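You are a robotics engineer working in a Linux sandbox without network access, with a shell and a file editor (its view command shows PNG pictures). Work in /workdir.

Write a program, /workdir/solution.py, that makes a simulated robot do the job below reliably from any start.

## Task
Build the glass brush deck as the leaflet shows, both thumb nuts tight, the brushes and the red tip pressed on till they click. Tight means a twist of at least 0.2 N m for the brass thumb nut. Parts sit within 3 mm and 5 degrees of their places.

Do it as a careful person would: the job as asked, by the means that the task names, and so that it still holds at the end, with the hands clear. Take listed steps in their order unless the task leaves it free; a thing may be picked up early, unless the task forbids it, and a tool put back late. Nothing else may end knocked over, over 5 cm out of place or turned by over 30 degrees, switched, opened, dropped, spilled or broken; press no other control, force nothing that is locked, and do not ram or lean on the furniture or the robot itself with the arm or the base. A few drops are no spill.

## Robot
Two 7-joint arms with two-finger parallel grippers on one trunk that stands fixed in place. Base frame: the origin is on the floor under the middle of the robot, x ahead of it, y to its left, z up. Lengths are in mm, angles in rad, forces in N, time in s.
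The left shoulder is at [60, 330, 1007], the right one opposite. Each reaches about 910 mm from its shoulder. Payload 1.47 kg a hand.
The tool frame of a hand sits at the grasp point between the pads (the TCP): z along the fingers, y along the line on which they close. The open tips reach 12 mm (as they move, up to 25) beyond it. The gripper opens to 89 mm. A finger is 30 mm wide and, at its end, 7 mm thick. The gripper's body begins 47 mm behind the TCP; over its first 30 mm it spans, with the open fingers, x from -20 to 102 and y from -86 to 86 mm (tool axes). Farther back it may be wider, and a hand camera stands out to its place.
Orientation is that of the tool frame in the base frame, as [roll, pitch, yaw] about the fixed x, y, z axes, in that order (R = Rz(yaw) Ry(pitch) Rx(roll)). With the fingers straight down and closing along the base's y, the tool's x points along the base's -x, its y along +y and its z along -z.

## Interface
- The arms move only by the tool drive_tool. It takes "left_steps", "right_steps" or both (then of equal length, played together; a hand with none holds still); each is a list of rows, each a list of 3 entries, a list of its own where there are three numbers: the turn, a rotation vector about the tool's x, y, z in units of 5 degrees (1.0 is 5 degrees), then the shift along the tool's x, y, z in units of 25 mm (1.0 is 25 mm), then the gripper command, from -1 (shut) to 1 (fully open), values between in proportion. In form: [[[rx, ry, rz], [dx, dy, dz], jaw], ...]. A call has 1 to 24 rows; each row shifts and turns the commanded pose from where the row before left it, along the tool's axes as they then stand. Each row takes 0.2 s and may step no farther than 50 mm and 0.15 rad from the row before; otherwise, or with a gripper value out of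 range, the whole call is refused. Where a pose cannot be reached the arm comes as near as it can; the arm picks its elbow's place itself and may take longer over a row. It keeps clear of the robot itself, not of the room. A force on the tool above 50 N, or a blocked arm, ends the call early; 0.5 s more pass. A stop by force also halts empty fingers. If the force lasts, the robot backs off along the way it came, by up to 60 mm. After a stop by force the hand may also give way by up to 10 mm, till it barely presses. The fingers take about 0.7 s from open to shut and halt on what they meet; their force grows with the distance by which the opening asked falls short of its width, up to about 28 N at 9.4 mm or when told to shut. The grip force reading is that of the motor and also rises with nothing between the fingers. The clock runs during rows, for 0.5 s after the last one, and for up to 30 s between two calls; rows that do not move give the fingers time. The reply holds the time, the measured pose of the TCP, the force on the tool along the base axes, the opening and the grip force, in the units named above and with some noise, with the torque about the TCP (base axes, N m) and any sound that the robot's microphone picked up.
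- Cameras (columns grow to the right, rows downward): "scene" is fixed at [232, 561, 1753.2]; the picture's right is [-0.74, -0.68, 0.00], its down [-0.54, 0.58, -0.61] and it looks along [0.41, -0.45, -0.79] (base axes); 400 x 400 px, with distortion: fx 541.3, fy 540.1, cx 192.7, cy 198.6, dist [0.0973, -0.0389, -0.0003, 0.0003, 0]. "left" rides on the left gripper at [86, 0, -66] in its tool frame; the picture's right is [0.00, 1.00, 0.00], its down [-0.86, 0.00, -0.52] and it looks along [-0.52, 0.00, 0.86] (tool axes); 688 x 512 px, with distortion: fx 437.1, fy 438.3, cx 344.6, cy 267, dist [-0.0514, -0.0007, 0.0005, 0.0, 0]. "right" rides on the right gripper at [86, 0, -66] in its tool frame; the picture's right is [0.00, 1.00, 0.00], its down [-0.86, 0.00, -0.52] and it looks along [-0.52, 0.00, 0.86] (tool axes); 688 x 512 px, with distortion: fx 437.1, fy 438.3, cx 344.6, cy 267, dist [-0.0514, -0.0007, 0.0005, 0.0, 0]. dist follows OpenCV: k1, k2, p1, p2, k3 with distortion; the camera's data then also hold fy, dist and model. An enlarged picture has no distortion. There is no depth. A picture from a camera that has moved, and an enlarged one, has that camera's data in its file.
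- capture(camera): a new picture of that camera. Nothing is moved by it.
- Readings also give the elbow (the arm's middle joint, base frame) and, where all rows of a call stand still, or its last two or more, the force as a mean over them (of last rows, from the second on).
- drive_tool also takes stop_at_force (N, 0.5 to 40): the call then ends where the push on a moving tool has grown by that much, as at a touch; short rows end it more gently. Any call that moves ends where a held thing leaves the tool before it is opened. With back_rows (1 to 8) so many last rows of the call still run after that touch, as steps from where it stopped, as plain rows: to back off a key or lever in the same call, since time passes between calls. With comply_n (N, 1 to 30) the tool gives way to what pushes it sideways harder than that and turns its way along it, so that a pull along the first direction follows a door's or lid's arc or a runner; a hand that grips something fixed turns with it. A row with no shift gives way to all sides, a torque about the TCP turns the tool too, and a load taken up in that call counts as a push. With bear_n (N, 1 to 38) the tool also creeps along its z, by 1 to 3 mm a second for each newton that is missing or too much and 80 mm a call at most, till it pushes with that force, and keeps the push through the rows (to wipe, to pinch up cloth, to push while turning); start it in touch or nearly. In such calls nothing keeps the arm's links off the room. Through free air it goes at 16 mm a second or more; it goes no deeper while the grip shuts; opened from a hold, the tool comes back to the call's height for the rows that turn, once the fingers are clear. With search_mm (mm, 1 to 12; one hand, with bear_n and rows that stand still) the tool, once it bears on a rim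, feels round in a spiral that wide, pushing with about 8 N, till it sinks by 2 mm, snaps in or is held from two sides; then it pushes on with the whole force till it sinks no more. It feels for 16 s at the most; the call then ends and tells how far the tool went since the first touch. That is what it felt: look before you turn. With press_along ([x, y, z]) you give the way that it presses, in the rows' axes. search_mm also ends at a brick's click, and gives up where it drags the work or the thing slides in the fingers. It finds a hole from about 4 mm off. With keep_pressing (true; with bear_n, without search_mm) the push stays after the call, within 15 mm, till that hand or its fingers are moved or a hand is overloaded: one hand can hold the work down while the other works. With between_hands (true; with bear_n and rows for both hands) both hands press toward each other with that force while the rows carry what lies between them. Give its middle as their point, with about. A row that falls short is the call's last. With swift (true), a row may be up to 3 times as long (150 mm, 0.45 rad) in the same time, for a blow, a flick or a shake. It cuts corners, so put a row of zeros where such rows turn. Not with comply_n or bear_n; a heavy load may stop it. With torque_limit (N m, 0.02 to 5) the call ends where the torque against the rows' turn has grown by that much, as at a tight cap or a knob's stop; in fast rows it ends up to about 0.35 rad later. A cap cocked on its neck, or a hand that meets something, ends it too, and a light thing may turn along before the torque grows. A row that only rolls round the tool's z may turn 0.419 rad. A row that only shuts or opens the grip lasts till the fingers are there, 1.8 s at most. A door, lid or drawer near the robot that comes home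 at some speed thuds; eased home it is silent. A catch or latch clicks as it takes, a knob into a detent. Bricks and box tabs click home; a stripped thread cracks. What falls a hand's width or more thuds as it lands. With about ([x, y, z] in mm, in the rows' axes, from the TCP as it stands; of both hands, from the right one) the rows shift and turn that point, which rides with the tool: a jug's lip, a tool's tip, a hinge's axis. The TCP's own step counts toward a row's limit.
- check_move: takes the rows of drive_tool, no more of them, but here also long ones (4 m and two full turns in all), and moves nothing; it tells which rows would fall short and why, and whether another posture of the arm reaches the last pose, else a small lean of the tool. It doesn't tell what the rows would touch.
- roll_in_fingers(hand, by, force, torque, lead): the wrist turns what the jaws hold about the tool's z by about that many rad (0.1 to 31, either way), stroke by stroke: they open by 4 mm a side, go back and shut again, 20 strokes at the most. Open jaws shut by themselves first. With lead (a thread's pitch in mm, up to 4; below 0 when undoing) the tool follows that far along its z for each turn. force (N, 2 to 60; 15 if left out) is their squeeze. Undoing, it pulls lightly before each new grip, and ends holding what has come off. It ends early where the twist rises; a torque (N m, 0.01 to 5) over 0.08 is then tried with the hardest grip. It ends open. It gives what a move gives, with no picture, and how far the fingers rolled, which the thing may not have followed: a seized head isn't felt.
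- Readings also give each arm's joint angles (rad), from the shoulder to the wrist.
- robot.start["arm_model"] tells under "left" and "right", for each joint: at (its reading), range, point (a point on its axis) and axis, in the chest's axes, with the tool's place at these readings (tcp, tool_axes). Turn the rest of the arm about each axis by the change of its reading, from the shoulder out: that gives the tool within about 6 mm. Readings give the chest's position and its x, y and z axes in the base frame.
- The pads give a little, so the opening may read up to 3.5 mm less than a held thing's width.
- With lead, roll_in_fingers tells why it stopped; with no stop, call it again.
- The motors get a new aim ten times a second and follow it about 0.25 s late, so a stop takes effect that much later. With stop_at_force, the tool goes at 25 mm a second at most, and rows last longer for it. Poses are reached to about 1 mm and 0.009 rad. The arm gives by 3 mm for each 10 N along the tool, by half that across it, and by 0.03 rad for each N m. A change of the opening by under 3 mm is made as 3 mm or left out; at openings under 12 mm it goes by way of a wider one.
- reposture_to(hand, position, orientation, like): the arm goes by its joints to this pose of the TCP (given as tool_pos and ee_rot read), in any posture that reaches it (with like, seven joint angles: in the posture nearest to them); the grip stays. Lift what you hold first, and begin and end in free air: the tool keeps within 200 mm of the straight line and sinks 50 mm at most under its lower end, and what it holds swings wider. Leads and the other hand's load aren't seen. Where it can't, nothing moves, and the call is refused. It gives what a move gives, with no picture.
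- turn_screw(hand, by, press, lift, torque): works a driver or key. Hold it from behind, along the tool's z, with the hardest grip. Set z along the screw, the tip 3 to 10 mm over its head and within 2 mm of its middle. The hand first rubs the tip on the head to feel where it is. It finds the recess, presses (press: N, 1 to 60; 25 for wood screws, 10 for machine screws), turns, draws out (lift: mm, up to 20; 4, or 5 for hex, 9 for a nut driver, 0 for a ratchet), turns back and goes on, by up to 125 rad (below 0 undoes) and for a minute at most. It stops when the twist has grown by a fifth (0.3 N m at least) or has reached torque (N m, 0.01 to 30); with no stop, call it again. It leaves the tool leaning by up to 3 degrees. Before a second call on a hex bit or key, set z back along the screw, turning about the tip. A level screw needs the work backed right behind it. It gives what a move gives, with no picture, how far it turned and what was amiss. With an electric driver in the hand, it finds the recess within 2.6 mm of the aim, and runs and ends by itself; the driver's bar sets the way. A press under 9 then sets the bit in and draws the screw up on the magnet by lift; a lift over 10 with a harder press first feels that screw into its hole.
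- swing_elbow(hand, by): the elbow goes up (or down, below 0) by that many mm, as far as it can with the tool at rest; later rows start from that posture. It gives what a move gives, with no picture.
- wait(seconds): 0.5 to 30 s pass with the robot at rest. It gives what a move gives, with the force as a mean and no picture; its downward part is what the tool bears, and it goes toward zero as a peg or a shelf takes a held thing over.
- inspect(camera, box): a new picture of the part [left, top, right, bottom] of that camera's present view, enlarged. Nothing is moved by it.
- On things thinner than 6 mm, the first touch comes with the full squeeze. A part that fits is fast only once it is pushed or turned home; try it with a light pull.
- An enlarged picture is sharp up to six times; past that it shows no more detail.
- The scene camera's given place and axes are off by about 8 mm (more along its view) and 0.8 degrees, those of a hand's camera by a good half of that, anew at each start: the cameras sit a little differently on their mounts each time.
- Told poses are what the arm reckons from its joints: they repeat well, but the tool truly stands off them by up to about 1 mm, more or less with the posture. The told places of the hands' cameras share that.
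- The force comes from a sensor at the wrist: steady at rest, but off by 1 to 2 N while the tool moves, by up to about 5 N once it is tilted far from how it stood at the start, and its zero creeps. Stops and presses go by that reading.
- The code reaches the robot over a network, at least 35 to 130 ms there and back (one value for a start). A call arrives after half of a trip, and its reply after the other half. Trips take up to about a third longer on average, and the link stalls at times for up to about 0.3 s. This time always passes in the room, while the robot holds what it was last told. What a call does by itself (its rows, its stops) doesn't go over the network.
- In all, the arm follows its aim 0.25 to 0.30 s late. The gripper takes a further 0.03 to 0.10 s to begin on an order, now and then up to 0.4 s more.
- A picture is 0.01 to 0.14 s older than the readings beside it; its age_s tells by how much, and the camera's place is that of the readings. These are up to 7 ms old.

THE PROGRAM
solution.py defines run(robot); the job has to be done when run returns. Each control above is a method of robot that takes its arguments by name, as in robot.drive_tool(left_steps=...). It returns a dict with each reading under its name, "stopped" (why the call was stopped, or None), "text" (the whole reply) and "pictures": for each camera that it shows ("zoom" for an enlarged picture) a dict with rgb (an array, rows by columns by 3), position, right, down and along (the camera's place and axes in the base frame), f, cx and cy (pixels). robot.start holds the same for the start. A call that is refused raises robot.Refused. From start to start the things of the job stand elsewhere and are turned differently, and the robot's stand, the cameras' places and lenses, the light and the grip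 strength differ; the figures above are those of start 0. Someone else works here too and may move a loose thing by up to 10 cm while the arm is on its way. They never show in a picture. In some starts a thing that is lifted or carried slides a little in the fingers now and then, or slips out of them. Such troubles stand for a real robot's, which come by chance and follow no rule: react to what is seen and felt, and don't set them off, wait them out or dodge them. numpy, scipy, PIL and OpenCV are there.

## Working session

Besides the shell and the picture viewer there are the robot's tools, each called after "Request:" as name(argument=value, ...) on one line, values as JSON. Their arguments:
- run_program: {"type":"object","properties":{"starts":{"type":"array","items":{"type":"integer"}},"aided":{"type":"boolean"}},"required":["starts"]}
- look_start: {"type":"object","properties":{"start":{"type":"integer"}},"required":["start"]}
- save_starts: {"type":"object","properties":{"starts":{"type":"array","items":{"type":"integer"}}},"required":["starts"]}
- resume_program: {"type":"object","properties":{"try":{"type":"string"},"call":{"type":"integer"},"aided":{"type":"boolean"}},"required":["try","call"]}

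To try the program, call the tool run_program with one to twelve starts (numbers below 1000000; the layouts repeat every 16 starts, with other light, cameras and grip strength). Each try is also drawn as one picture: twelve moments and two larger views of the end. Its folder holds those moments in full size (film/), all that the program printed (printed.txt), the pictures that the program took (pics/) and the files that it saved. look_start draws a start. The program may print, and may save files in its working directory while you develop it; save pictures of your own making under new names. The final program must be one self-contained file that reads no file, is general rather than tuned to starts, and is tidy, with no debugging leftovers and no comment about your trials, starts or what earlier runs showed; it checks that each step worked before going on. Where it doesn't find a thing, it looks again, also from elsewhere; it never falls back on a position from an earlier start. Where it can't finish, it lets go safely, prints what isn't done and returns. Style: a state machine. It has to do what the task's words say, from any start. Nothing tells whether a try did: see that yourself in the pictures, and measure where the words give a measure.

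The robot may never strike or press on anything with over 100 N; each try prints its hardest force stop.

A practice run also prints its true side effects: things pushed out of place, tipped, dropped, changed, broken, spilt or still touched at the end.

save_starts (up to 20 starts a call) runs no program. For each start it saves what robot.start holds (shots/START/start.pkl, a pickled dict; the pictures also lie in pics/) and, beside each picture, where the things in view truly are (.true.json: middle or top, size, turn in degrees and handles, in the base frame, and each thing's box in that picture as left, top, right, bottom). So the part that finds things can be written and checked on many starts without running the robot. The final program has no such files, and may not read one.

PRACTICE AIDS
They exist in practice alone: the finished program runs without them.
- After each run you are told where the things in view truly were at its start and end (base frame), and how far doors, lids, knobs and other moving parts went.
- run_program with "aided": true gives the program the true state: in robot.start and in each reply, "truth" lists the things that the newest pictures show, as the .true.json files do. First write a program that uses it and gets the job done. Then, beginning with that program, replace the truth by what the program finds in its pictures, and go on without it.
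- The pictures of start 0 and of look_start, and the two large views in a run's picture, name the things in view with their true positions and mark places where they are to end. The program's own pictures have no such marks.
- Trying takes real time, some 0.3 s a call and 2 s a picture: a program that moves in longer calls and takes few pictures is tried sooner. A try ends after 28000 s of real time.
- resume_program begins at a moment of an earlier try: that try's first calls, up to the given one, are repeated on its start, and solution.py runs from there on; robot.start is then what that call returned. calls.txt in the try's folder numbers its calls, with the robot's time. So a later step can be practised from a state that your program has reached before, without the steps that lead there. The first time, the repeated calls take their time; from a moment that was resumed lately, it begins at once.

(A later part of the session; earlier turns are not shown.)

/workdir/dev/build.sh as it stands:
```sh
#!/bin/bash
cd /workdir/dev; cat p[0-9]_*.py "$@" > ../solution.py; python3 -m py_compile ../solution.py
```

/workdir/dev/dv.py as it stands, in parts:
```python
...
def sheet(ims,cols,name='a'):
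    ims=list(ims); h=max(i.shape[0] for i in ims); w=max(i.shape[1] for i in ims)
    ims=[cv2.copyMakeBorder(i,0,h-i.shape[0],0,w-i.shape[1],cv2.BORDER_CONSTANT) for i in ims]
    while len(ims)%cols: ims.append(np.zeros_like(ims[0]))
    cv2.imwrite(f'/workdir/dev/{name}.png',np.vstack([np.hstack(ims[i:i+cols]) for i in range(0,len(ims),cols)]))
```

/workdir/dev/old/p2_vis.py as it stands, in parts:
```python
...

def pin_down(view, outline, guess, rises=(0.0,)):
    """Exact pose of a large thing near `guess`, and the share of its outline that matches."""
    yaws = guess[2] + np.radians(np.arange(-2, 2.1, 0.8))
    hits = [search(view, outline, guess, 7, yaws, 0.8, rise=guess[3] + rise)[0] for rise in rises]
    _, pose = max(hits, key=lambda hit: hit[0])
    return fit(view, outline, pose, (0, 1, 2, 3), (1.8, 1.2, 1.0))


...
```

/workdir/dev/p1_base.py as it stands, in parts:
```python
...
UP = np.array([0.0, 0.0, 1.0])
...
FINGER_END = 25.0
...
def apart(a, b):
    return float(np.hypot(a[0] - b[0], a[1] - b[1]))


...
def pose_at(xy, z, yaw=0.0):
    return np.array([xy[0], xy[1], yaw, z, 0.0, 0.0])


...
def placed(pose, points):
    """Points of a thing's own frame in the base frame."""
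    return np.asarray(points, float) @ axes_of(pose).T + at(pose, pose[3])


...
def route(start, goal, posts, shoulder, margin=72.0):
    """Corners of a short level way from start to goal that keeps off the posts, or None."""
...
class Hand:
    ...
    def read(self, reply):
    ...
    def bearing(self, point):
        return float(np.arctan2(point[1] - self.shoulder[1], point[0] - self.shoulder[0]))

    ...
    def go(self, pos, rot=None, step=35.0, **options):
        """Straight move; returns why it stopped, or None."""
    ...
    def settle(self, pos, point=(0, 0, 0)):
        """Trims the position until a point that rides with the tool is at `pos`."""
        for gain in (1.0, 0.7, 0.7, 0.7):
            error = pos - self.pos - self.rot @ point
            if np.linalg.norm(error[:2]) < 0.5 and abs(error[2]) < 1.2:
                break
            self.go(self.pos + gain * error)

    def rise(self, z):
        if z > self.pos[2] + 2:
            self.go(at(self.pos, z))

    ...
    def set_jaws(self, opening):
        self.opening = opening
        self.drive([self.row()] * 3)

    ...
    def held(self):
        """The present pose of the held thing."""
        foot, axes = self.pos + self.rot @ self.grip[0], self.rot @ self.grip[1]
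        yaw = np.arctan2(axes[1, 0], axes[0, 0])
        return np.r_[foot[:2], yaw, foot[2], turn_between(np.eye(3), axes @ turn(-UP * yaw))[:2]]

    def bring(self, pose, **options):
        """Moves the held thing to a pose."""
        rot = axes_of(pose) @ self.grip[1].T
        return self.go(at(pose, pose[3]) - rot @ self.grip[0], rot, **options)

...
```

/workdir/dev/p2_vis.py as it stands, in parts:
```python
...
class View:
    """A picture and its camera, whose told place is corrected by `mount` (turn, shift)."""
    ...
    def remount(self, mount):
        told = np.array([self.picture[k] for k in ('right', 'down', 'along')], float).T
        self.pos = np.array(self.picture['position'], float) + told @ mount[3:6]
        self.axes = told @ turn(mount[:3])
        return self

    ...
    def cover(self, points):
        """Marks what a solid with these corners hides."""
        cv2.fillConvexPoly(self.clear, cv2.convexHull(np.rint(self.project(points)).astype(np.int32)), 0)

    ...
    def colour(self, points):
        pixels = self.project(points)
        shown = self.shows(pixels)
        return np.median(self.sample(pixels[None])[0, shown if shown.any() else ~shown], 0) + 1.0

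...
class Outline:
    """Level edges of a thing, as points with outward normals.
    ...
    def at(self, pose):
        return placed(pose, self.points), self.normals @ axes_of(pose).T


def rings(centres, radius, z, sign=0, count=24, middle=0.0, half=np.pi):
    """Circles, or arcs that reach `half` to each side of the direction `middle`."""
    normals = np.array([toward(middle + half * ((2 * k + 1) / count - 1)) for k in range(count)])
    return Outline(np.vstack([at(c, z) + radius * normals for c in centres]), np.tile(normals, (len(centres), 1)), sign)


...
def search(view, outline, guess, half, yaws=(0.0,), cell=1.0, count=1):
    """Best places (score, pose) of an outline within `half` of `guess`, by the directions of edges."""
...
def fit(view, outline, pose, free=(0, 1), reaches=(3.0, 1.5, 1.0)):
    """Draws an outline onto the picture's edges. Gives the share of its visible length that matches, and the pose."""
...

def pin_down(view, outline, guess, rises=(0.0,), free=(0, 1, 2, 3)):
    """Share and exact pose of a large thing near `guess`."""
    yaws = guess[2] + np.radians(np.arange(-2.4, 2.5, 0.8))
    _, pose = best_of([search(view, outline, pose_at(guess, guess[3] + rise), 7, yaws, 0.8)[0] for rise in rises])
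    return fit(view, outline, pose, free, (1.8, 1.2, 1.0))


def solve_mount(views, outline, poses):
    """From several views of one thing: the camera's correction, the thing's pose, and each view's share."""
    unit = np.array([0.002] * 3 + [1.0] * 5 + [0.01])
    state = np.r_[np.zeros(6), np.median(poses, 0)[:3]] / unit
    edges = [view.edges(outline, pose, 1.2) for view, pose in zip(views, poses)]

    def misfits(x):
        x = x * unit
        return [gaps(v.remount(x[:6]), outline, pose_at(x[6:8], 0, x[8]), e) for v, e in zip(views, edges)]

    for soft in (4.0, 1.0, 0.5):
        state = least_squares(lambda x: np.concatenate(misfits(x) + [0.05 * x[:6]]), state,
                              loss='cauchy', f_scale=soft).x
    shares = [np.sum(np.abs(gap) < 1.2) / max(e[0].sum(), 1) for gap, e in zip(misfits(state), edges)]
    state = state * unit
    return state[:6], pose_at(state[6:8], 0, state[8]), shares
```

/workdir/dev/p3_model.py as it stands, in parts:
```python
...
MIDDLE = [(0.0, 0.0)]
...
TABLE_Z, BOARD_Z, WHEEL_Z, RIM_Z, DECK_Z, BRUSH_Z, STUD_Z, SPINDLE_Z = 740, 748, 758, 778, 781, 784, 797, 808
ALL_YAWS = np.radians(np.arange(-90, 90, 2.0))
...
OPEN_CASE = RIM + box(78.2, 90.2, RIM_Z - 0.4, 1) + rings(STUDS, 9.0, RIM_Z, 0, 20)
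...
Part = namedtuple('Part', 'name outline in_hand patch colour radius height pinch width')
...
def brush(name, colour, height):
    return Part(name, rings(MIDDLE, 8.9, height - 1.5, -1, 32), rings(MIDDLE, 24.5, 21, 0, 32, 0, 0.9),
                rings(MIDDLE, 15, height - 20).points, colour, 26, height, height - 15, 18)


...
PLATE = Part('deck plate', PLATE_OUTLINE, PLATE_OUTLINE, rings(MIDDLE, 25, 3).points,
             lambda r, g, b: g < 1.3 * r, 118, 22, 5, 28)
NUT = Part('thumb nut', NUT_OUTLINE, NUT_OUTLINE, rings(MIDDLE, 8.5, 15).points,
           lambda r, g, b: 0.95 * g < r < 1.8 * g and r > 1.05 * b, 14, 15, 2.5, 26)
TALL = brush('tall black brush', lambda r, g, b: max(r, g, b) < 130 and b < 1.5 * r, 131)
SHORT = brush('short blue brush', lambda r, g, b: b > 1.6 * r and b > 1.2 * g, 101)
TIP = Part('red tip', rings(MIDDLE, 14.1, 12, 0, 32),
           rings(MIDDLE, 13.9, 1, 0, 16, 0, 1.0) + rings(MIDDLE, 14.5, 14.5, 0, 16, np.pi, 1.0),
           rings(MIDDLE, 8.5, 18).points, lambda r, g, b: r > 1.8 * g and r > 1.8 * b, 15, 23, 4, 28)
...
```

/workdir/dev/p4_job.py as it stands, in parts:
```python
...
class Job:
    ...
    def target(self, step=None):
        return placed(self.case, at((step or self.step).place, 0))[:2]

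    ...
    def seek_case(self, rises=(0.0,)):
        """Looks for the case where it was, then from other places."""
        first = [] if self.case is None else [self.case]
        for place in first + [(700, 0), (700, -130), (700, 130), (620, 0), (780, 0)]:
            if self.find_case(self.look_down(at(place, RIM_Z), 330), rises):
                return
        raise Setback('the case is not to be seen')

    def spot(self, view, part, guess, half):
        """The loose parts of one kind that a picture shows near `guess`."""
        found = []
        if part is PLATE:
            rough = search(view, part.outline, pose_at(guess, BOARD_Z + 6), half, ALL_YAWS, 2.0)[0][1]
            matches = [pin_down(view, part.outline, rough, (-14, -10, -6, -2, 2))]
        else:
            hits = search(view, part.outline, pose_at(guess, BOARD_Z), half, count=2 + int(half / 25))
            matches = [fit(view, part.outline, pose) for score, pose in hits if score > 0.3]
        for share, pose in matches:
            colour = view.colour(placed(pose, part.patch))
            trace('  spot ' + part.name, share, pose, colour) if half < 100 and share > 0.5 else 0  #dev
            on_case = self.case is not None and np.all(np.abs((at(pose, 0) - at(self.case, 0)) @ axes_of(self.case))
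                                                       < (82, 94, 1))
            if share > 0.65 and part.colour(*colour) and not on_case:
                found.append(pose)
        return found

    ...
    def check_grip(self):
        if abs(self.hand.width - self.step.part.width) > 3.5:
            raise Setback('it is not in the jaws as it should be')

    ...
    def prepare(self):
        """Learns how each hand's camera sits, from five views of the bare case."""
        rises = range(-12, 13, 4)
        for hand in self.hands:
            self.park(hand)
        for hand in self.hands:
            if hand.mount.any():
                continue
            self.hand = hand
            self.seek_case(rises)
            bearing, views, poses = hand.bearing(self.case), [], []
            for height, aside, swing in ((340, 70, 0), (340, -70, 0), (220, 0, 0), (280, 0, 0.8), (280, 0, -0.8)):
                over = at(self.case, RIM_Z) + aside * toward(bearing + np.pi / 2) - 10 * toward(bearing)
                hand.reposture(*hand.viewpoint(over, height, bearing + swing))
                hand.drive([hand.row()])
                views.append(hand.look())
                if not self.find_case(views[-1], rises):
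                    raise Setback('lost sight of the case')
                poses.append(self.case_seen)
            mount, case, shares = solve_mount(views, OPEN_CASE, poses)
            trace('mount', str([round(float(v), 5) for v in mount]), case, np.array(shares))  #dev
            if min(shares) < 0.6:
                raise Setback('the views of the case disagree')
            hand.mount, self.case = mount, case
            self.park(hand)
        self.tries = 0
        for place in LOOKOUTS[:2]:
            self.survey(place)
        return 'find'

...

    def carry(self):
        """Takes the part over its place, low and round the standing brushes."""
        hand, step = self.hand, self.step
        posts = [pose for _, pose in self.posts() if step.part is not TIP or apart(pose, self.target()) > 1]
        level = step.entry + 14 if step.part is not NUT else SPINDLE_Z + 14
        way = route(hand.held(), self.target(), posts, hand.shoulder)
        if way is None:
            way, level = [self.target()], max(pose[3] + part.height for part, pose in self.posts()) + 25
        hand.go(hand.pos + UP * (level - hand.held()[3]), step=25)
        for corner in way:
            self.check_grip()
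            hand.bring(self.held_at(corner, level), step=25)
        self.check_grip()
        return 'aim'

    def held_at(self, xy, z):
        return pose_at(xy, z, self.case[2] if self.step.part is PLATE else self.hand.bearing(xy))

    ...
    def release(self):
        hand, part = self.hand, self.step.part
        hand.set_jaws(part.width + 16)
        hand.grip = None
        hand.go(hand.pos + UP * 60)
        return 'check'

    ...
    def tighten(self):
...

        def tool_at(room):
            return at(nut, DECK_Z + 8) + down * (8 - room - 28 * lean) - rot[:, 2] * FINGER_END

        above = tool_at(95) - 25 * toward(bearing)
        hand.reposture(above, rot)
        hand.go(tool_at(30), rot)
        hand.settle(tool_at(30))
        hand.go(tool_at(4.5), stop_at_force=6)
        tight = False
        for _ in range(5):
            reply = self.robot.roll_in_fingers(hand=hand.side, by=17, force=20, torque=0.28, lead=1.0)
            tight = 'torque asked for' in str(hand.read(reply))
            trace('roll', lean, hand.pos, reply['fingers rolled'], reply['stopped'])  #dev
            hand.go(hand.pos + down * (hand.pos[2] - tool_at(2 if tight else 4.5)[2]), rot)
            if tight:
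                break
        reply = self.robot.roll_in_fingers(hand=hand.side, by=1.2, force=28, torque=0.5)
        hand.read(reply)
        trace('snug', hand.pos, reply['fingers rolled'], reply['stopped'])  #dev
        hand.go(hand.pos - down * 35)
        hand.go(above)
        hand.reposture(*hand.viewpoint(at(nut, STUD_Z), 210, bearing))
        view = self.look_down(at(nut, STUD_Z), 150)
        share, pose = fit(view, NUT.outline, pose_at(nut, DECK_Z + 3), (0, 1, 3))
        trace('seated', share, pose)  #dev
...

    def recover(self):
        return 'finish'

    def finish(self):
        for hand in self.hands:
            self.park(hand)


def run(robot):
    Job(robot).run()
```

Request:
run_program(starts=[0,3,9])

```text
start 0: the program ran to its end; ended at 923 s after 395 calls; force stops 0; side effects: none; picture: runs/023_start0/film.png
truly, at the start (base frame, mm): brush deck case middle [731.0, -24.0, 774.0], turned -105.0 degrees; orange drive wheel middle [659.0, 280.0, 758.0], turned -94.0 degrees; white drive wheel middle [666.0, 369.0, 758.0], turned -94.0 degrees; white drive wheel middle [653.0, 191.0, 758.0], turned -94.0 degrees; white drive wheel middle [586.0, 330.0, 758.0], turned -94.0 degrees; white drive wheel middle [579.0, 242.0, 758.0], turned -94.0 degrees; deck plate middle [779.0, 271.0, 767.0], turned -94.0 degrees; tall black glass brush middle [732.0, -250.0, 814.0], turned -90.0 degrees; short blue glass brush middle [652.0, -208.0, 799.0], turned -90.0 degrees; short blue glass brush middle [653.0, -296.0, 799.0], turned -90.0 degrees; short blue glass brush middle [653.0, -384.0, 799.0], turned -90.0 degrees; short blue glass brush middle [733.0, -340.0, 799.0], turned -90.0 degrees; red brush tip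 middle [573.0, -296.0, 760.0], turned -90.0 degrees; brass thumb nut middle [572.0, -226.0, 756.0], turned -90.0 degrees; brass thumb nut middle [573.0, -366.0, 756.0], turned -90.0 degrees; brush board middle [708.0, -295.0, 753.0], turned -90.0 degrees
truly, at the end (base frame, mm): brush deck case middle [730.0, -24.0, 774.0], turned -104.0 degrees; white drive wheel middle [680.0, -54.0, 768.0], turned -130.0 degrees; white drive wheel middle [700.0, 27.0, 768.0], turned -109.0 degrees; deck plate middle [731.0, -23.0, 789.0], turned -104.0 degrees; tall black glass brush middle [730.0, -24.0, 849.0], turned -72.0 degrees; short blue glass brush middle [653.0, -208.0, 799.0], turned -131.0 degrees; short blue glass brush middle [781.0, 7.0, 834.0], turned -68.0 degrees; short blue glass brush middle [760.0, -75.0, 834.0], turned -64.0 degrees; short blue glass brush middle [700.0, 28.0, 834.0], turned -60.0 degrees; red brush tip middle [730.0, -24.0, 915.0], turned -70.0 degrees; brass thumb nut middle [711.0, -99.0, 789.0], turned -125.0 degrees; brass thumb nut middle [749.0, 52.0, 789.0], turned -68.0 degrees; brush board middle [709.0, -295.0, 753.0], turned -90.0 degrees; drive wheel board middle [709.0, 276.0, 748.0], turned -94.0 degrees
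short blue brush, find: none is to be seen
not done: short blue brush

start 3: the program ran to its end; ended at 63 s after 38 calls; force stops 0; side effects: none; picture: runs/023_start3/film.png
truly, at the start (base frame, mm): brush deck case middle [693.0, -35.0, 774.0], turned -81.0 degrees; orange drive wheel middle [663.0, 280.0, 758.0], turned -96.0 degrees; white drive wheel middle [672.0, 369.0, 758.0], turned -96.0 degrees; white drive wheel middle [654.0, 192.0, 758.0], turned -96.0 degrees; white drive wheel middle [591.0, 333.0, 758.0], turned -96.0 degrees; white drive wheel middle [582.0, 244.0, 758.0], turned -96.0 degrees; deck plate middle [782.0, 268.0, 767.0], turned -96.0 degrees; tall black glass brush middle [735.0, -263.0, 814.0], turned -95.0 degrees; short blue glass brush middle [658.0, -213.0, 799.0], turned -95.0 degrees; short blue glass brush middle [651.0, -301.0, 799.0], turned -95.0 degrees; short blue glass brush middle [644.0, -389.0, 799.0], turned -95.0 degrees; short blue glass brush middle [727.0, -352.0, 799.0], turned -95.0 degrees; red brush tip middle [572.0, -295.0, 760.0], turned -95.0 degrees; brass thumb nut middle [577.0, -225.0, 756.0], turned -95.0 degrees; brass thumb nut middle [566.0, -364.0, 756.0], turned -95.0 degrees
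truly, at the end (base frame, mm): brush deck case middle [693.0, -35.0, 774.0], turned -81.0 degrees; orange drive wheel middle [663.0, 280.0, 758.0], turned -96.0 degrees; white drive wheel middle [672.0, 369.0, 758.0], turned -96.0 degrees; white drive wheel middle [654.0, 192.0, 758.0], turned -96.0 degrees; white drive wheel middle [591.0, 333.0, 758.0], turned -96.0 degrees; white drive wheel middle [582.0, 244.0, 758.0], turned -96.0 degrees; deck plate middle [782.0, 268.0, 767.0], turned -96.0 degrees; tall black glass brush middle [735.0, -263.0, 814.0], turned -95.0 degrees; short blue glass brush middle [658.0, -213.0, 799.0], turned -95.0 degrees; short blue glass brush middle [651.0, -301.0, 799.0], turned -95.0 degrees; short blue glass brush middle [644.0, -389.0, 799.0], turned -95.0 degrees; short blue glass brush middle [727.0, -352.0, 799.0], turned -95.0 degrees; red brush tip middle [572.0, -295.0, 760.0], turned -95.0 degrees; brass thumb nut middle [577.0, -225.0, 756.0], turned -95.0 degrees; brass thumb nut middle [566.0, -364.0, 756.0], turned -95.0 degrees; brush board middle [706.0, -305.0, 753.0], turned -95.0 degrees
orange wheel, prepare: the views of the case disagree
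not done: orange wheel
not done: white wheel
not done: white wheel
not done: white wheel
not done: white wheel
not done: deck plate
not done: thumb nut
not done: thumb nut
not done: tall black brush
not done: red tip
not done: short blue brush
not done: short blue brush
not done: short blue brush
not done: short blue brush

start 9: the program ran to its end; ended at 918 s after 410 calls; force stops 0; side effects: none; picture: runs/023_start9/film.png
truly, at the start (base frame, mm): brush deck case middle [712.0, -47.0, 774.0], turned -96.0 degrees; orange drive wheel middle [663.0, 293.0, 758.0], turned -92.0 degrees; white drive wheel middle [666.0, 382.0, 758.0], turned -92.0 degrees; white drive wheel middle [661.0, 204.0, 758.0], turned -92.0 degrees; white drive wheel middle [588.0, 340.0, 758.0], turned -92.0 degrees; white drive wheel middle [585.0, 251.0, 758.0], turned -92.0 degrees; deck plate middle [783.0, 289.0, 767.0], turned -92.0 degrees; tall black glass brush middle [729.0, -264.0, 814.0], turned -87.0 degrees; short blue glass brush middle [647.0, -225.0, 799.0], turned -87.0 degrees; short blue glass brush middle [651.0, -313.0, 799.0], turned -87.0 degrees; short blue glass brush middle [655.0, -401.0, 799.0], turned -87.0 degrees; short blue glass brush middle [733.0, -354.0, 799.0], turned -87.0 degrees; red brush tip middle [571.0, -317.0, 760.0], turned -87.0 degrees; brass thumb nut middle [568.0, -247.0, 756.0], turned -87.0 degrees; brass thumb nut middle [574.0, -386.0, 756.0], turned -87.0 degrees; brush board middle [706.0, -310.0, 753.0], turned -87.0 degrees
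truly, at the end (base frame, mm): brush deck case middle [711.0, -47.0, 774.0], turned -96.0 degrees; orange drive wheel middle [712.0, -46.0, 768.0], turned -118.0 degrees; white drive wheel middle [666.0, -85.0, 768.0], turned -131.0 degrees; white drive wheel middle [758.0, -9.0, 768.0], turned -105.0 degrees; white drive wheel middle [749.0, -92.0, 768.0], turned -125.0 degrees; white drive wheel middle [674.0, 0.0, 768.0], turned -111.0 degrees; deck plate middle [712.0, -46.0, 789.0], turned -96.0 degrees; tall black glass brush middle [711.0, -47.0, 849.0], turned -70.0 degrees; short blue glass brush middle [758.0, -9.0, 834.0], turned -70.0 degrees; short blue glass brush middle [674.0, -1.0, 834.0], turned -58.0 degrees; short blue glass brush middle [665.0, -84.0, 834.0], turned -58.0 degrees; short blue glass brush middle [749.0, -93.0, 834.0], turned -66.0 degrees; red brush tip middle [711.0, -47.0, 915.0], turned -66.0 degrees; brass thumb nut middle [704.0, -124.0, 789.0], turned -105.0 degrees; brass thumb nut middle [719.0, 31.0, 789.0], turned -68.0 degrees; brush board middle [706.0, -311.0, 753.0], turned -87.0 degrees
```

```bash
cd /workdir; ls runs/023_start0; cut -c1-170 runs/023_start0/log.txt | grep -v "spot white\|hover" | sed -n '1,400p' | awk 'NR>14' | cut -c1-150 | sed 's/  */ /g' | head -150; tail -8 runs/023_start3/log.txt
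```

```text
calls.txt
film
film.png
log.txt
pics
printed.txt
solution.py
views.pkl
67 #40 [0prepare] survey orange wheel[658. 282.] white wheel[585. 331.] white wheel[578. 243.] white wheel[665. 370.] white wheel[651. 193.] deck plat
75 #43 [0prepare] survey orange wheel[658. 282.] white wheel[585. 331.] white wheel[578. 243.] white wheel[665. 370.] white wheel[651. 193.] deck plat
86 #48 [0find] spot orange wheel 1.00 [658.38 281.56 0. 748. 0. 0. ] [185.15 152.2 52.2 ]
91 #53 [0grasp] in hand 1.00 [0.35 0.71 0. 0. 0. 0. ]
96 #56 [0aim] in hand 0.93 [-0.41 -0.62 0. 0. 0. 0. ]
96 #56 [0aim] case 0.98 [730.76 -23.1 -0.26 -0.02 0. 0. ]
100 #58 [0insert] insert [730.39 -23.83 -0.49 757.9 -0. 0. ] [730.76 -23.1 ] [1.6 0.3 3.4]
106 #63 [0check] check 0.84 [0.24 0.64] 0.06
106 #63 [0check] case 0.97 [730.76 -23.14 -0.26 -0.01 0. 0. ]
115 #72 [1grasp] in hand 1.00 [-0.21 0.51 0. 0. 0. 0. ]
121 #75 [1aim] in hand 0.97 [-0.44 -0.27 0. 0. 0. 0. ]
121 #75 [1aim] case 0.98 [730.82 -22.96 -0.26 0.39 0. 0. ]
125 #77 [1insert] insert [782.55 7.35 -0.42 757.61 -0. -0. ] [782.11 7. ] [0.3 0.2 3.3]
131 #82 [1check] check 0.84 [0.38 0.38] 0.57
131 #82 [1check] case 0.99 [730.99 -22.89 -0.26 0.25 0. 0. ]
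141 #91 [2grasp] in hand 0.98 [0.44 0.92 0. 0. 0. 0. ]
146 #94 [2aim] in hand 0.95 [-0.77 -0.7 0. 0. 0. 0. ]
146 #94 [2aim] case 0.98 [730.64 -22.74 -0.26 0.12 0. 0. ]
152 #97 [2insert] insert [701.23 27.63 -0.44 758.01 0. -0. ] [700.67 28.54] [0.3 0.3 0.7]
157 #102 [2check] check 0.80 [ 0.17 -0.53] 0.36
157 #102 [2check] case 0.96 [730.56 -22.91 -0.26 0.03 0. 0. ]
172 #115 [3grasp] in hand 0.97 [0.44 0.54 0. 0. 0. 0. ]
178 #118 [3aim] in hand 1.00 [-0.33 -0.39 0. 0. 0. 0. ]
178 #118 [3aim] case 0.98 [730.76 -23.05 -0.26 0.21 0. 0. ]
187 #124 [3insert] insert [761.35 -74.07 -0.52 758.15 -0.01 -0. ] [760.77 -74.31] [0.1 0. 3.2]
192 #129 [3check] check 0.84 [0.25 0.5 ] 0.44
192 #129 [3check] case 0.99 [730.82 -23.08 -0.26 0.04 0. 0. ]
203 #138 [4grasp] in hand 0.98 [-0.03 0.5 0. 0. 0. 0. ]
209 #141 [4aim] in hand 0.97 [-1. -1.21 0. 0. 0. 0. ]
209 #141 [4aim] case 0.97 [730.72 -22.95 -0.26 0.02 0. 0. ]
215 #144 [4insert] insert [679.61 -53.59 -0.55 758.1 -0. 0. ] [679.44 -52.91] [0. 0.2 1.2]
220 #149 [4check] check 0.83 [ 0.51 -0.03] 0.71
220 #149 [4check] case 0.96 [730.76 -22.92 -0.26 0.22 0. 0. ]
224 #152 [5find] spot deck plate 0.92 [777.89 272.61 -0.07 755.81 0. 0. ] [162.85 166.73 161.67]
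233 #159 [5grasp] in hand 0.82 [ 0.48 0.67 -0. -0.28 -0.01 0. ]
238 #162 [5aim] in hand 0.79 [-0.18 -0.23 0. 0.04 0.01 -0. ]
247 #168 [5insert] insert [731.57 -23.02 -0.25 778.38 0. -0. ] [730.76 -22.92] [-0.1 -0.1 -0.2]
251 #172 [5check] check 0.68 [0.44 0.04] 0.24
251 #172 [5check] case 0.70 [730.67 -23.21 -0.26 0.14 0. 0. ]
257 #176 [6find] spot thumb nut 1.00 [ 572.04 -227.03 0. 748. 0. 0. ] [187.38 184.77 115.29]
262 #181 [6grasp] in hand 0.97 [ 0.44 -0.73 0. 0. 0. 0. ]
266 #184 [6aim] in hand 0.85 [ 0.28 -0.5 0. 0. 0. 0. ]
266 #184 [6aim] case 0.59 [732.03 -24.18 -0.26 0.11 0. 0. ]
270 #187 [6insert] insert [ 711.5 -100.53 0.34 786.95 -0.01 0. ] [712.1 -99.59] [ -0.2 0.3 -10.9]
275 #191 [6check] check 0.96 [-1. -0.67] -0.75
275 #191 [6check] case 0.61 [731.49 -23.76 -0.26 -0.13 0. 0. ]
276 #193 [6tighten] case 0.65 [731.68 -23.8 -0.26 -0.27 0. 0. ]
276 #193 [6tighten] nut 0.98 [-0.5 -1.07]
336 #197 [6tighten] roll 0.00 [711.2 -99.9 807.6] 17.00 None
339 #198 [6tighten] !! right [710.5 -99.5 808.8] 36.80 {'right hand out of reach, approached as far as the arm can': 'row 7 (row 7: joint 7 at its end
400 #199 [6tighten] roll 0.00 [710.7 -99.7 807.2] 15.36 None
401 #200 [6tighten] !! right [710.5 -99.5 808.3] 38.10 {'right hand out of reach, approached as far as the arm can': 'row 4 (row 4: joint 7 at its end
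436 #201 [6tighten] roll 0.00 [711.3 -99.4 806.6] 5.17 the twist at the wrist rose to the torque asked for
439 #202 [6tighten] !! right [ 711. -100. 807.1] 37.10 {'right hand out of reach, approached as far as the arm can': 'row 11 (row 11: joint 7 at it
462 #203 [6tighten] snug [ 710.9 -100. 806.5] 1.20 None
469 #208 [6tighten] seated 1.00 [ 710.95 -100.27 0. 781.39 0. 0. ]
475 #212 [7find] spot thumb nut 1.00 [ 573.97 -366.71 0. 748. 0. 0. ] [193.38 190.58 170.86]
480 #217 [7grasp] in hand 1.00 [-0.12 0.05 0. 0. 0. 0. ]
487 #221 [7aim] in hand 0.78 [-0.18 -0.37 0. 0. 0. 0. ]
487 #221 [7aim] case 0.66 [734.58 -27.97 -0.26 -13.24 0. 0. ]
490 #223 [7insert] insert [755.17 47.54 0.5 796.34 0.01 -0. ] [754.75 47.38] [-0.7 -0.4 0.7]
491 #224 [7insert] insert [755.79 47.98 0.5 796.28 0.01 -0.01] [754.75 47.38] [-1. 0.1 1.4]
499 #225 [7insert] !! right [744.2 47.2 817.7] 25.00 {'stopped': 'stopped in row 10 (right hand): it sank and bears again, or is held from two sides;
499 #225 [7insert] insert [750.64 50.26 0.51 785.26 0. -0.01] [754.75 47.38] [-0.36 0.08 7.12]
503 #229 [7check] check 0.00 [ 1.26 -0.17] 20.35
503 #229 [7check] case 0.61 [730.49 -25.78 -0.26 0.37 0. 0. ]
510 #233 [7tighten] case 0.60 [730.14 -23.57 -0.26 0.32 0. 0. ]
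510 #233 [7tighten] nut 1.00 [0.15 0.58]
570 #237 [7tighten] roll 0.12 [751.4 52.8 810.7] 17.00 None
572 #238 [7tighten] !! left [750.2 53.4 811.9] 36.80 {'left hand out of reach, approached as far as the arm can': 'row 6 (row 6: joint 7 at its end (
634 #239 [7tighten] roll 0.12 [749.4 53.1 810.7] 15.36 None
636 #240 [7tighten] !! left [748. 53. 810.8] 37.10 {'left hand out of reach, approached as far as the arm can': 'row 3 (row 3: joint 7 at its end (
681 #241 [7tighten] roll 0.12 [749.1 53.1 809. ] 5.06 the twist at the wrist rose to the torque asked for
684 #242 [7tighten] !! left [749.3 54.3 810.4] 39.70 {'left hand out of reach, approached as far as the arm can': 'row 12 (row 12: joint 7 at its end
706 #243 [7tighten] snug [749.4 52. 810.5] 1.20 None
713 #248 [7tighten] seated 1.00 [748.8 53.65 0. 781.38 0. 0. ]
718 #252 [8find] survey red tip[ 574. -296.] short blue brush[ 653. -296.] short blue brush[ 654. -384.]
721 #254 [8find] survey short blue brush[ 653. -296.] short blue brush[ 654. -384.] tall black brush[ 734. -251.] red tip[ 579. -296.] short blue brus
724 #256 [8find] spot tall black brush 1.00 [ 732.84 -250.72 0. 748. 0. 0. ] [36. 36.36 36.17]
730 #262 [8grasp] in hand 1.00 [1.18 0.14 0. 0. 0. 0. ]
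735 #265 [8aim] in hand 1.00 [-0.08 -0.54 0. 0. 0. 0. ]
735 #265 [8aim] case 0.65 [730.67 -24.48 -0.25 0.14 0. 0. ]
739 #268 [8insert] insert [731.94 -23.88 0.43 784.81 -0. -0. ] [730.67 -24.48] [-1.4 -0.5 3.8]
742 #269 [8click] press 16 [732.95 -23.2 0.43 784.36 0.01 -0.03] [-0.84 -0.24 13.14] 
745 #270 [8click] !! right [725.5 -25.6 928.2] 17.60 {'heard': 'snap'}
745 #270 [8click] press 24 [735.36 -21.82 0.43 783.13 0.02 -0.04] [ 2.46 1.48 21.4 ] snap
750 #274 [8check] check 0.94 [-0.39 0.23] -2.58
750 #274 [8check] case 0.72 [730.5 -24.33 -0.25 0.25 0. 0. ]
755 #277 [9find] spot red tip 1.00 [ 573.57 -296.96 0. 748. 0. 0. ] [165.1 64.34 50.41]
760 #282 [9grasp] in hand 0.97 [ 0.66 -0.43 0. 0. 0. 0. ]
767 #286 [9aim] in hand 0.94 [-0.19 -0.05 0. 0. 0. 0. ]
767 #286 [9aim] case 0.66 [730.35 -24.22 -0.25 0.29 0. 0. ]
772 #289 [9insert] insert [730.69 -24.06 0.43 905.2 -0. -0. ] [730.35 -24.22] [-1.1 0.1 1.1]
774 #290 [9click] !! right [722.1 -27.4 937.3] 28.20 {'heard': 'snap'}
774 #290 [9click] press 16 [730.65 -23.97 0.43 903.9 0.01 -0.03] [ 2.17 1.38 12.09] snap
779 #294 [9check] check 1.00 [ 0.09 -0.17] 2.11
779 #294 [9check] case 0.70 [730.55 -24.51 -0.25 0.4 0. 0. ]
783 #297 [10find] spot short blue brush 1.00 [ 653.57 -295.9 0. 748. 0. 0. ] [ 33.3 61.13 125.38]
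789 #303 [10grasp] in hand 1.00 [ 0.95 -0.26 0. 0. 0. 0. ]
796 #307 [10aim] in hand 1.00 [-0.27 -0.27 0. 0. 0. 0. ]
796 #307 [10aim] case 0.75 [730.44 -24.48 -0.25 -1.34 0. 0. ]
799 #309 [10insert] insert [782.65 6.29 0.44 784.81 -0. -0. ] [781.55 5.77] [-1.9 -0.3 3.7]
802 #310 [10click] press 16 [783.48 6.92 0.44 784.68 0.01 -0.03] [-1.09 -0.01 13.06] 
805 #311 [10click] !! right [775.7 3.6 898. ] 17.60 {'heard': 'snap'}
805 #311 [10click] press 24 [784.76 7.46 0.44 782.75 0.02 -0.05] [ 2.99 1.76 21.08] snap
812 #317 [10check] check 1.00 [-0.19 0.22] -1.57
812 #317 [10check] case 0.67 [730.75 -24.19 -0.25 -1.81 0. 0. ]
818 #321 [11find] spot short blue brush 1.00 [ 733.92 -340.46 0. 748. 0. 0. ] [ 37.39 67.42 138.41]
824 #327 [11grasp] in hand 1.00 [ 1.17 -0.08 0. 0. 0. 0. ]
832 #332 [11aim] in hand 1.00 [-0.28 -0.29 0. 0. 0. 0. ]
832 #332 [11aim] case 0.63 [730.77 -24.71 -0.25 -0.93 0. 0. ]
836 #335 [11insert] insert [700.84 26.6 0.51 784.5 0. 0. ] [700.49 26.39] [-1.3 -0.3 3. ]
839 #336 [11click] press 16 [701.46 27.29 0.51 783.91 0.01 -0.02] [-0.86 0. 13.3 ] 
842 #337 [11click] !! right [696. 24. 897.9] 17.60 {'heard': 'snap'}
842 #337 [11click] press 24 [703.18 28.45 0.51 782.65 0.02 -0.03] [ 1.22 1.69 21.84] snap
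849 #343 [11check] check 1.00 [-0.57 0.13] -1.45
849 #343 [11check] case 0.60 [730.49 -24.54 -0.25 -0.65 0. 0. ]
855 #347 [12find] spot short blue brush 1.00 [ 654.22 -383.74 0. 748. 0. 0. ] [ 40.39 71.79 142.27]
861 #353 [12grasp] in hand 1.00 [ 1.01 -0.32 0. 0. 0. 0. ]
866 #356 [12aim] in hand 1.00 [-0.15 -0.07 0. 0. 0. 0. ]
866 #356 [12aim] case 0.60 [730.52 -24.3 -0.25 0.56 0. 0. ]
870 #358 [12insert] insert [761.12 -75.59 0.35 784.59 -0. 0. ] [760.84 -75.37] [-0.4 0.1 0.9]
872 #359 [12click] press 16 [761.73 -75.04 0.35 784.22 0.01 -0.02] [-0.15 -0.06 12.38] 
875 #360 [12click] !! right [754.2 -77.2 898. ] 17.60 {'heard': 'snap'}
875 #360 [12click] press 24 [763.1 -74.22 0.34 782.5 0.01 -0.04] [ 2.32 1.43 21.24] snap
878 #362 [12release] !! right [748.6 -79.8 927.7] 33.90 {'stopped': 'stopped in row 3 (right hand): the held thing left the tool; the commanded pose i
882 #366 [12check] check 1.00 [-0.26 -0.06] -1.53
882 #366 [12check] case 0.72 [730.35 -24.32 -0.25 1. 0. 0. ]
886 #369 [13find] survey
888 #371 [13find] survey
891 #373 [13find] survey
894 #375 [13find] survey
898 #377 [13find] survey
902 #379 [13find] survey
907 #383 [13find] survey
910 #385 [13find] survey
912 #387 [13find] survey
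914 #389 [13find] survey
917 #391 [13find] survey
919 #393 [13find] survey
32 #19 [0prepare] mount [0.01279, -0.00316, 0.0024, -3.46258, -0.45017, -5.8765] [691.71 -33.26   0.15   0.     0.     0.  ] [1.   0.98 0.98 0.99 0.98]
38 #22 [0prepare] case 0.60 [687.98 -37.62   0.15   1.78   0.     0.  ]
42 #25 [0prepare] case 0.99 [688.4  -43.16   0.16   0.94   0.     0.  ]
46 #28 [0prepare] case 0.96 [687.88 -43.29   0.15  -1.06   0.     0.  ]
50 #31 [0prepare] case 0.96 [688.91 -42.24   0.16  -0.08   0.     0.  ]
54 #34 [0prepare] case 0.97 [694.62 -44.53   0.15   0.24   0.     0.  ]
59 #37 [0prepare] case 0.72 [687.81 -38.6    0.16  -5.73   0.     0.  ]
59 #37 [0prepare] mount [0.01054, -0.00717, 0.00397, -1.23065, -3.96551, 0.20154] [693.68 -36.64   0.15   0.     0.     0.  ] [1.   1.   1.   1.   0.49]
```

```bash
cd /workdir/dev; cat >> dv.py <<'EOF'
import pickle
def views(run):
    d=glob.glob(f'/workdir/runs/{run}*')[0]
    meta=pickle.load(open(d+'/views.pkl','rb'))
    fs=[f for f in sorted(glob.glob(d+'/pics/*.json')) if not os.path.basename(f).startswith('000') and 'true' not in f]
    fs=fs[len(fs)-len(meta):] if len(fs)>len(meta) and 'resume' in run else fs
    out=[]
    for m,f in zip(meta,fs):
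        m=dict(m); m['file']=f; out.append(m)
    return out
def load(m,mount=None):
    d=json.load(open(m['file'])); d['rgb']=cv2.imread(m['file'][:-5]+'.png')[...,::-1].copy()
    view=View(d,m['mount'] if mount is None else mount)
    for side in (1, -1):
        finger = [(x, side * (m['width'] / 2 + y), z) for x in (-16, 16) for y, z in ((0, FINGER_END + 1), (12, FINGER_END + 1), (0, -25), (36, -25))]
        view.cover(m['pos'] + finger @ m['rot'].T)
    return view
def trace(*a): pass
def label(im,t):
    im=np.ascontiguousarray(im); cv2.putText(im,str(t),(4,16),0,0.5,(0,255,255),1); return im
def small(v,t='',sc=0.6): return label(cv2.resize(v.rgb.astype(np.uint8)[...,::-1],None,fx=sc,fy=sc,interpolation=cv2.INTER_AREA),t)
EOF
cat > t8.py <<'EOF'
from dv import *
V=views('023_start0')
sel=[m for m in V if m['n'] in (43,254,369,371,356,366)]
sheet([small(load(m),(m['n'],m['state'])) for m in sel],3)
v=load(sel[0])
for part in (SHORT,TALL,TIP,NUT):
    print(part.name)
    for sc,p in search(v,part.outline,pose_at((630,-290),748),240,count=7):
        sh,q=fit(v,part.outline,p); print('  ',round(sc,2),q[:2],round(sh,2),v.colour(placed(q,part.patch)))
EOF
python3 t8.py; sed -n 16p ../runs/023_start0/log.txt; grep -m2 survey ../runs/023_start9/log.txt | tail -1
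```

```text
short blue brush
   0.98 [ 746.7  -245.45] 0.75 [42.58 43.38 42.44]
   0.95 [ 652.44 -296.7 ] 0.84 [ 36.14  69.05 134.61]
   0.9 [ 732.67 -341.17] 0.59 [ 45.81  83.06 140.91]
   0.9 [ 653.2  -384.59] 0.69 [ 42.12  77.92 140.13]
   0.89 [ 589.4  -347.06] 0.41 [119.23 162.39 157.53]
   0.86 [ 652.04 -209.17] 0.62 [ 36.2   65.23 126.01]
   0.51 [ 745.12 -124.94] 0.25 [ 97.71 104.37 105.52]
tall black brush
   0.96 [ 731.93 -251.46] 0.62 [41.82 41.91 41.2 ]
   0.89 [ 649.9  -297.07] 0.47 [ 37.07  70.72 137.1 ]
   0.88 [ 650.47 -371.99] 0.44 [ 44.06  82.33 145.61]
   0.87 [ 719.81 -334.15] 0.41 [ 42.83  79.3  143.82]
   0.87 [ 650.04 -220.23] 0.41 [ 33.73  64.64 117.3 ]
   0.83 [ 594.   -340.84] 1.0 [115.96 160.07 158.77]
   0.53 [ 650.27 -142.62] 0.19 [102.14 108.74 109.15]
red tip
   0.96 [ 572.64 -297.31] 0.72 [168.97  53.96  46.38]
   0.93 [ 572.6  -227.73] 0.75 [141.8  116.98  27.19]
   0.93 [ 572.84 -368.85] 0.41 [203.22 200.41 168.38]
   0.84 [ 784.26 -230.74] 0.59 [178.41 183.9  182.31]
   0.71 [ 658.87 -301.14] 0.44 [193.24 199.53 196.92]
   0.65 [ 659.04 -415.73] 0.34 [196.59 202.5  199.51]
   0.65 [ 657.7  -182.97] 0.47 [186.97 192.23 188.74]
thumb nut
   0.96 [ 573.29 -367.34] 1.0 [203.16 200.79 171.78]
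   0.91 [ 572.45 -227.51] 0.94 [142.25 117.24  27.26]
   0.59 [ 784.01 -230.86] 0.42 [178.36 183.91 182.02]
   0.56 [ 658.28 -300.05] 0.33 [193.62 199.67 196.39]
   0.49 [ 571.84 -297.25] 0.33 [168.82  53.9   46.32]
   0.48 [ 765.14 -357.93] 0.31 [201.02 206.19 203.7 ]
   0.46 [ 658.21 -182.86] 0.31 [186.4  191.77 188.35]
75 #43 [0prepare] survey orange wheel[658. 282.] white wheel[585. 331.] white wheel[578. 243.] white wheel[665. 370.] white wheel[651. 193.] deck plate[777. 273.] thumb nut[ 573. -367.] thumb nut[ 572. -228.] red tip[ 573. -297.] short blue brush[ 652. -297.] short blue brush[ 653. -385.]
74 #44 [0prepare] survey orange wheel[663. 295.] white wheel[585. 253.] white wheel[587. 342.] white wheel[660. 206.] white wheel[665. 383.] deck plate[782. 291.] thumb nut[ 576. -387.] thumb nut[ 569. -248.] red tip[ 573. -317.] short blue brush[ 652. -314.] short blue brush[ 648. -226.]
```

View /workdir/dev/a.png

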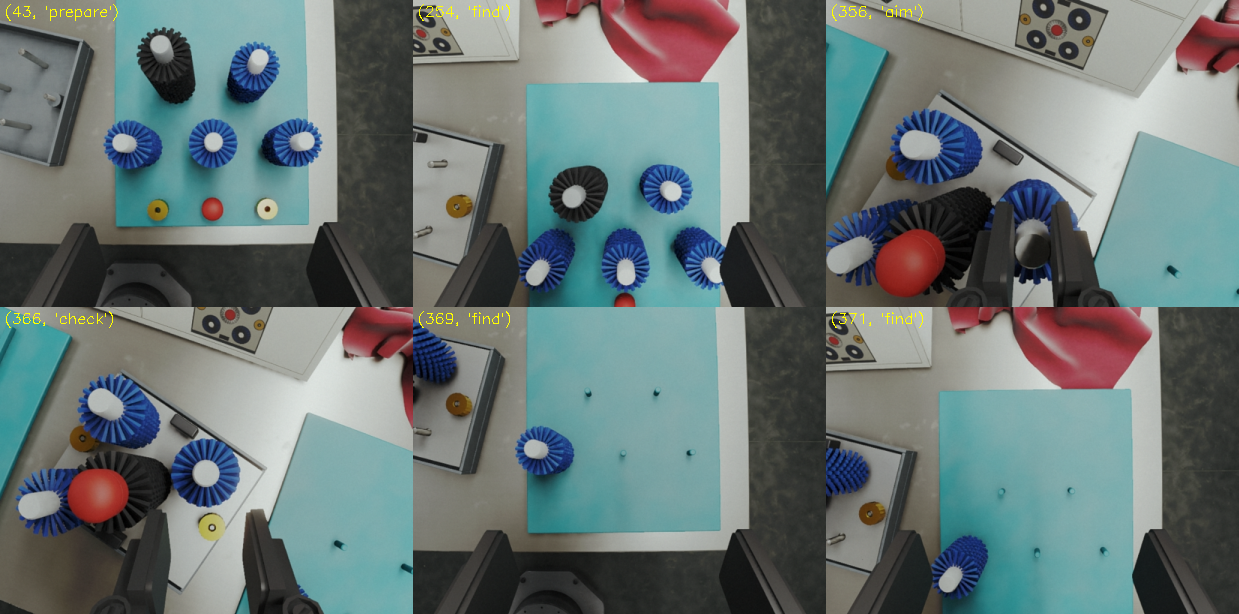

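```bash
cd /workdir/dev; python3 - <<'EOF'
def sub(f,a,b,n=1):
    s=open(f).read(); assert s.count(a)>=1,(f,a); open(f,'w').write(s.replace(a,b) if n==0 else s.replace(a,b,n))
sub('p2_vis.py','''def rings(centres, radius, z, sign=0, count=24, middle=0.0, half=np.pi):''','''def rings(centres, radius, z, sign=0, count=24, middle=0.0, half=np.pi, facing=0):''')
sub('p2_vis.py','''    return Outline(np.vstack([at(c, z) + radius * normals for c in centres]), np.tile(normals, (len(centres), 1)), sign)''','''    points = np.vstack([at(c, z) + radius * normals for c in centres])
    return Outline(points, np.tile(normals, (len(centres), 1)), sign, facing)''')
sub('p3_model.py','''    return Part(name, rings(MIDDLE, 8.9, height - 1.5, -1, 32), rings(MIDDLE, 24.5, 21, 0, 32, 0, 0.9),
                rings(MIDDLE, 15, height - 20).points, colour, 26, height, height - 15, 18)''','''    stem = rings(MIDDLE, 8.9, height - 1.5, -1, 40, facing=-1) + rings(MIDDLE, 9, height - 19, -1, 12, facing=1)
    lowest_bristles = rings(MIDDLE, 24.5, 21, 0, 32, 0, 0.9)
    return Part(name, stem, lowest_bristles, rings(MIDDLE, 15, height - 20).points, colour, 26, height, height - 15, 18)''')
sub('p2_vis.py','''def pin_down(view, outline, guess, rises=(0.0,), free=(0, 1, 2, 3)):
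    """Share and exact pose of a large thing near `guess`."""''','''def pin_down(view, outline, guess, rises=(0.0,)):
    """Share and exact pose of a large thing near `guess`; its height is free if several `rises` are to be tried."""
    free = (0, 1, 2, 3) if len(rises) > 1 else (0, 1, 2)''')
sub('p4_job.py','''            mount, case, shares = solve_mount(views, OPEN_CASE, poses)
''','''            mount, case, _ = solve_mount(views, OPEN_CASE, poses)
            poses = [pin_down(view.remount(mount), OPEN_CASE, case)[1] for view in views]
            mount, case, shares = solve_mount(views, OPEN_CASE, poses, mount)
''')
sub('p2_vis.py','''def solve_mount(views, outline, poses):''','''def solve_mount(views, outline, poses, mount=(0,) * 6):''')
sub('p2_vis.py','''np.r_[np.zeros(6), np.median''','''np.r_[mount, np.median''')
sub('p4_job.py','''if share > 0.65 and part.colour''','''if share > (0.65 if half < 100 else 0.55) and part.colour''')
s=open('p4_job.py').read()
a=s.index("        tight = False\n"); b=s.index("        reply = self.robot.roll_in_fingers(hand=hand.side, by=1.2")
s=s[:a]+'''        tight = False
        for _ in range(24):
            reply = self.robot.roll_in_fingers(hand=hand.side, by=2.6, force=20, torque=0.28, lead=1.0)
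            tight = 'torque asked for' in str(hand.read(reply))
            trace('roll', lean, hand.pos, reply['fingers rolled'], reply['strokes'], reply['stopped'], reply[hand.side + '_joint angles']) if tight or _ % 5 == 0 else 0  #dev
            hand.go(hand.pos + down * (hand.pos[2] - tool_at(2.5)[2]), rot)
            if tight:
                break
'''+s[b:]
s=s.replace("hand.go(tool_at(4.5), stop_at_force=6)","hand.go(tool_at(2.5), stop_at_force=6)")
s=s.replace('''    def recover(self):
        return 'finish'
''','''    def recover(self):
        """Puts back what the hand still holds, and starts the step again."""
        hand, part = self.hand, self.step.part
        if hand.grip and abs(hand.width - part.width) < 3.5:
            self.convey(self.source, self.source[2])
            hand.bring(pose_at(self.source, self.source[3] + 25, self.source[2]))
            hand.settle(at(self.source, self.source[3] + 25), hand.grip[0])
            hand.go(hand.pos - UP * 27, stop_at_force=5)
        hand.grip = None
        hand.set_jaws(max(hand.width, part.width) + 16)
        hand.go(hand.pos + UP * 60)
        if self.tries > 3:
            return 'finish'
        if not all(hand.mount.any() for hand in self.hands):
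            return 'prepare'
        self.seek_case()
        return 'tighten' if self.fitted > self.done else 'find'
''')
a=s.index("    def carry(self):"); b=s.index("    def held_at(")
s=s[:a]+'''    def convey(self, goal, yaw):
        """Takes the held part over a point, low and round the standing brushes."""
        hand, step = self.hand, self.step
        posts = [pose for _, pose in self.posts() if step.part is not TIP or apart(pose, self.target()) > 1]
        level = max(step.entry, SPINDLE_Z) + 14
        way = route(hand.held(), goal, posts, hand.shoulder)
        if way is None:
            way, level = [goal], max(pose[3] + part.height for part, pose in self.posts()) + 25
        hand.go(hand.pos + UP * (level - hand.held()[3]), step=25)
        for corner in way:
            self.check_grip()
            hand.bring(pose_at(corner, level, yaw if step.part is PLATE else hand.bearing(corner)), step=25)
        self.check_grip()

    def carry(self):
        self.convey(self.target(), self.case[2])
        return 'aim'

'''+s[b:]
s=s.replace('''        hand.grip = None
        hand.go(hand.pos + UP * 60)
        return 'check\'''','''        hand.grip = None
        clear = hand.pos[2] + 60
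        for _ in range(3):
            hand.rise(clear)
        return 'check\'''')
open('p4_job.py','w').write(s)
EOF
./build.sh x_dev.py; cat > t8.py <<'EOF'
from dv import *
for run in ('023_start0','023_start9','023_start3'):
    V=views(run)
    if run[-1]=='3':
        vs=[load(m,np.zeros(6)) for m in V[-5:]]; poses=[]
        for v in vs: poses.append(pin_down(v,OPEN_CASE,search(v,OPEN_CASE,pose_at(v.pos,0),170,ALL_YAWS,2.0)[0][1],range(-12,13,4))[1])
        mount,case,sh=solve_mount(vs,OPEN_CASE,poses); print(mount,case,sh)
        poses = [pin_down(view.remount(mount), OPEN_CASE, case)[1] for view in vs]
        print(solve_mount(vs,OPEN_CASE,poses,mount)); continue
    v=load(V[13])
    for part in (SHORT,TALL):
        print(part.name,[(round(sc,2),round(fit(v,part.outline,p)[0],2),part.colour(*v.colour(placed(p,part.patch)))) for sc,p in search(v,part.outline,pose_at((630,-290),748),240,count=7)])
EOF
python3 t8.py
```

```text
short blue brush [(0.98, 0.56, np.False_), (0.95, 1.0, np.True_), (0.91, 0.92, np.True_), (0.91, 0.89, np.True_), (0.89, 0.59, np.False_), (0.85, 0.88, np.True_), (0.51, 0.31, np.False_)]
tall black brush [(0.96, 1.0, np.True_), (0.9, 0.42, np.False_), (0.89, 0.5, np.False_), (0.88, 0.54, np.False_), (0.87, 0.43, np.False_), (0.84, 0.81, np.False_), (0.53, 0.3, np.True_)]
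short blue brush [(0.98, 0.65, np.False_), (0.96, 1.0, np.True_), (0.92, 0.89, np.True_), (0.92, 0.85, np.True_), (0.9, 0.81, np.True_), (0.73, 0.5, np.False_), (0.6, 0.3, np.False_)]
tall black brush [(0.96, 1.0, np.True_), (0.92, 0.48, np.False_), (0.92, 0.48, np.False_), (0.87, 0.44, np.False_), (0.87, 0.54, np.False_), (0.68, 0.79, np.False_), (0.59, 0.26, np.False_)]
[ 0.01 -0.01  0.   -1.26 -3.97  0.22] [693.66 -36.61   0.15   0.     0.     0.  ] [np.float64(0.9975903614457832), np.float64(0.9953917050691244), np.float64(0.9976415094339622), np.float64(0.9955056179775281), np.float64(0.9978586723768736)]
(array([ 0.01, -0.01,  0.  , -1.26, -3.97,  0.22]), array([693.66, -36.61,   0.15,   0.  ,   0.  ,   0.  ]), [np.float64(0.9975903614457832), np.float64(0.9953917050691244), np.float64(0.9976415094339622), np.float64(1.0), np.float64(1.0)])
```

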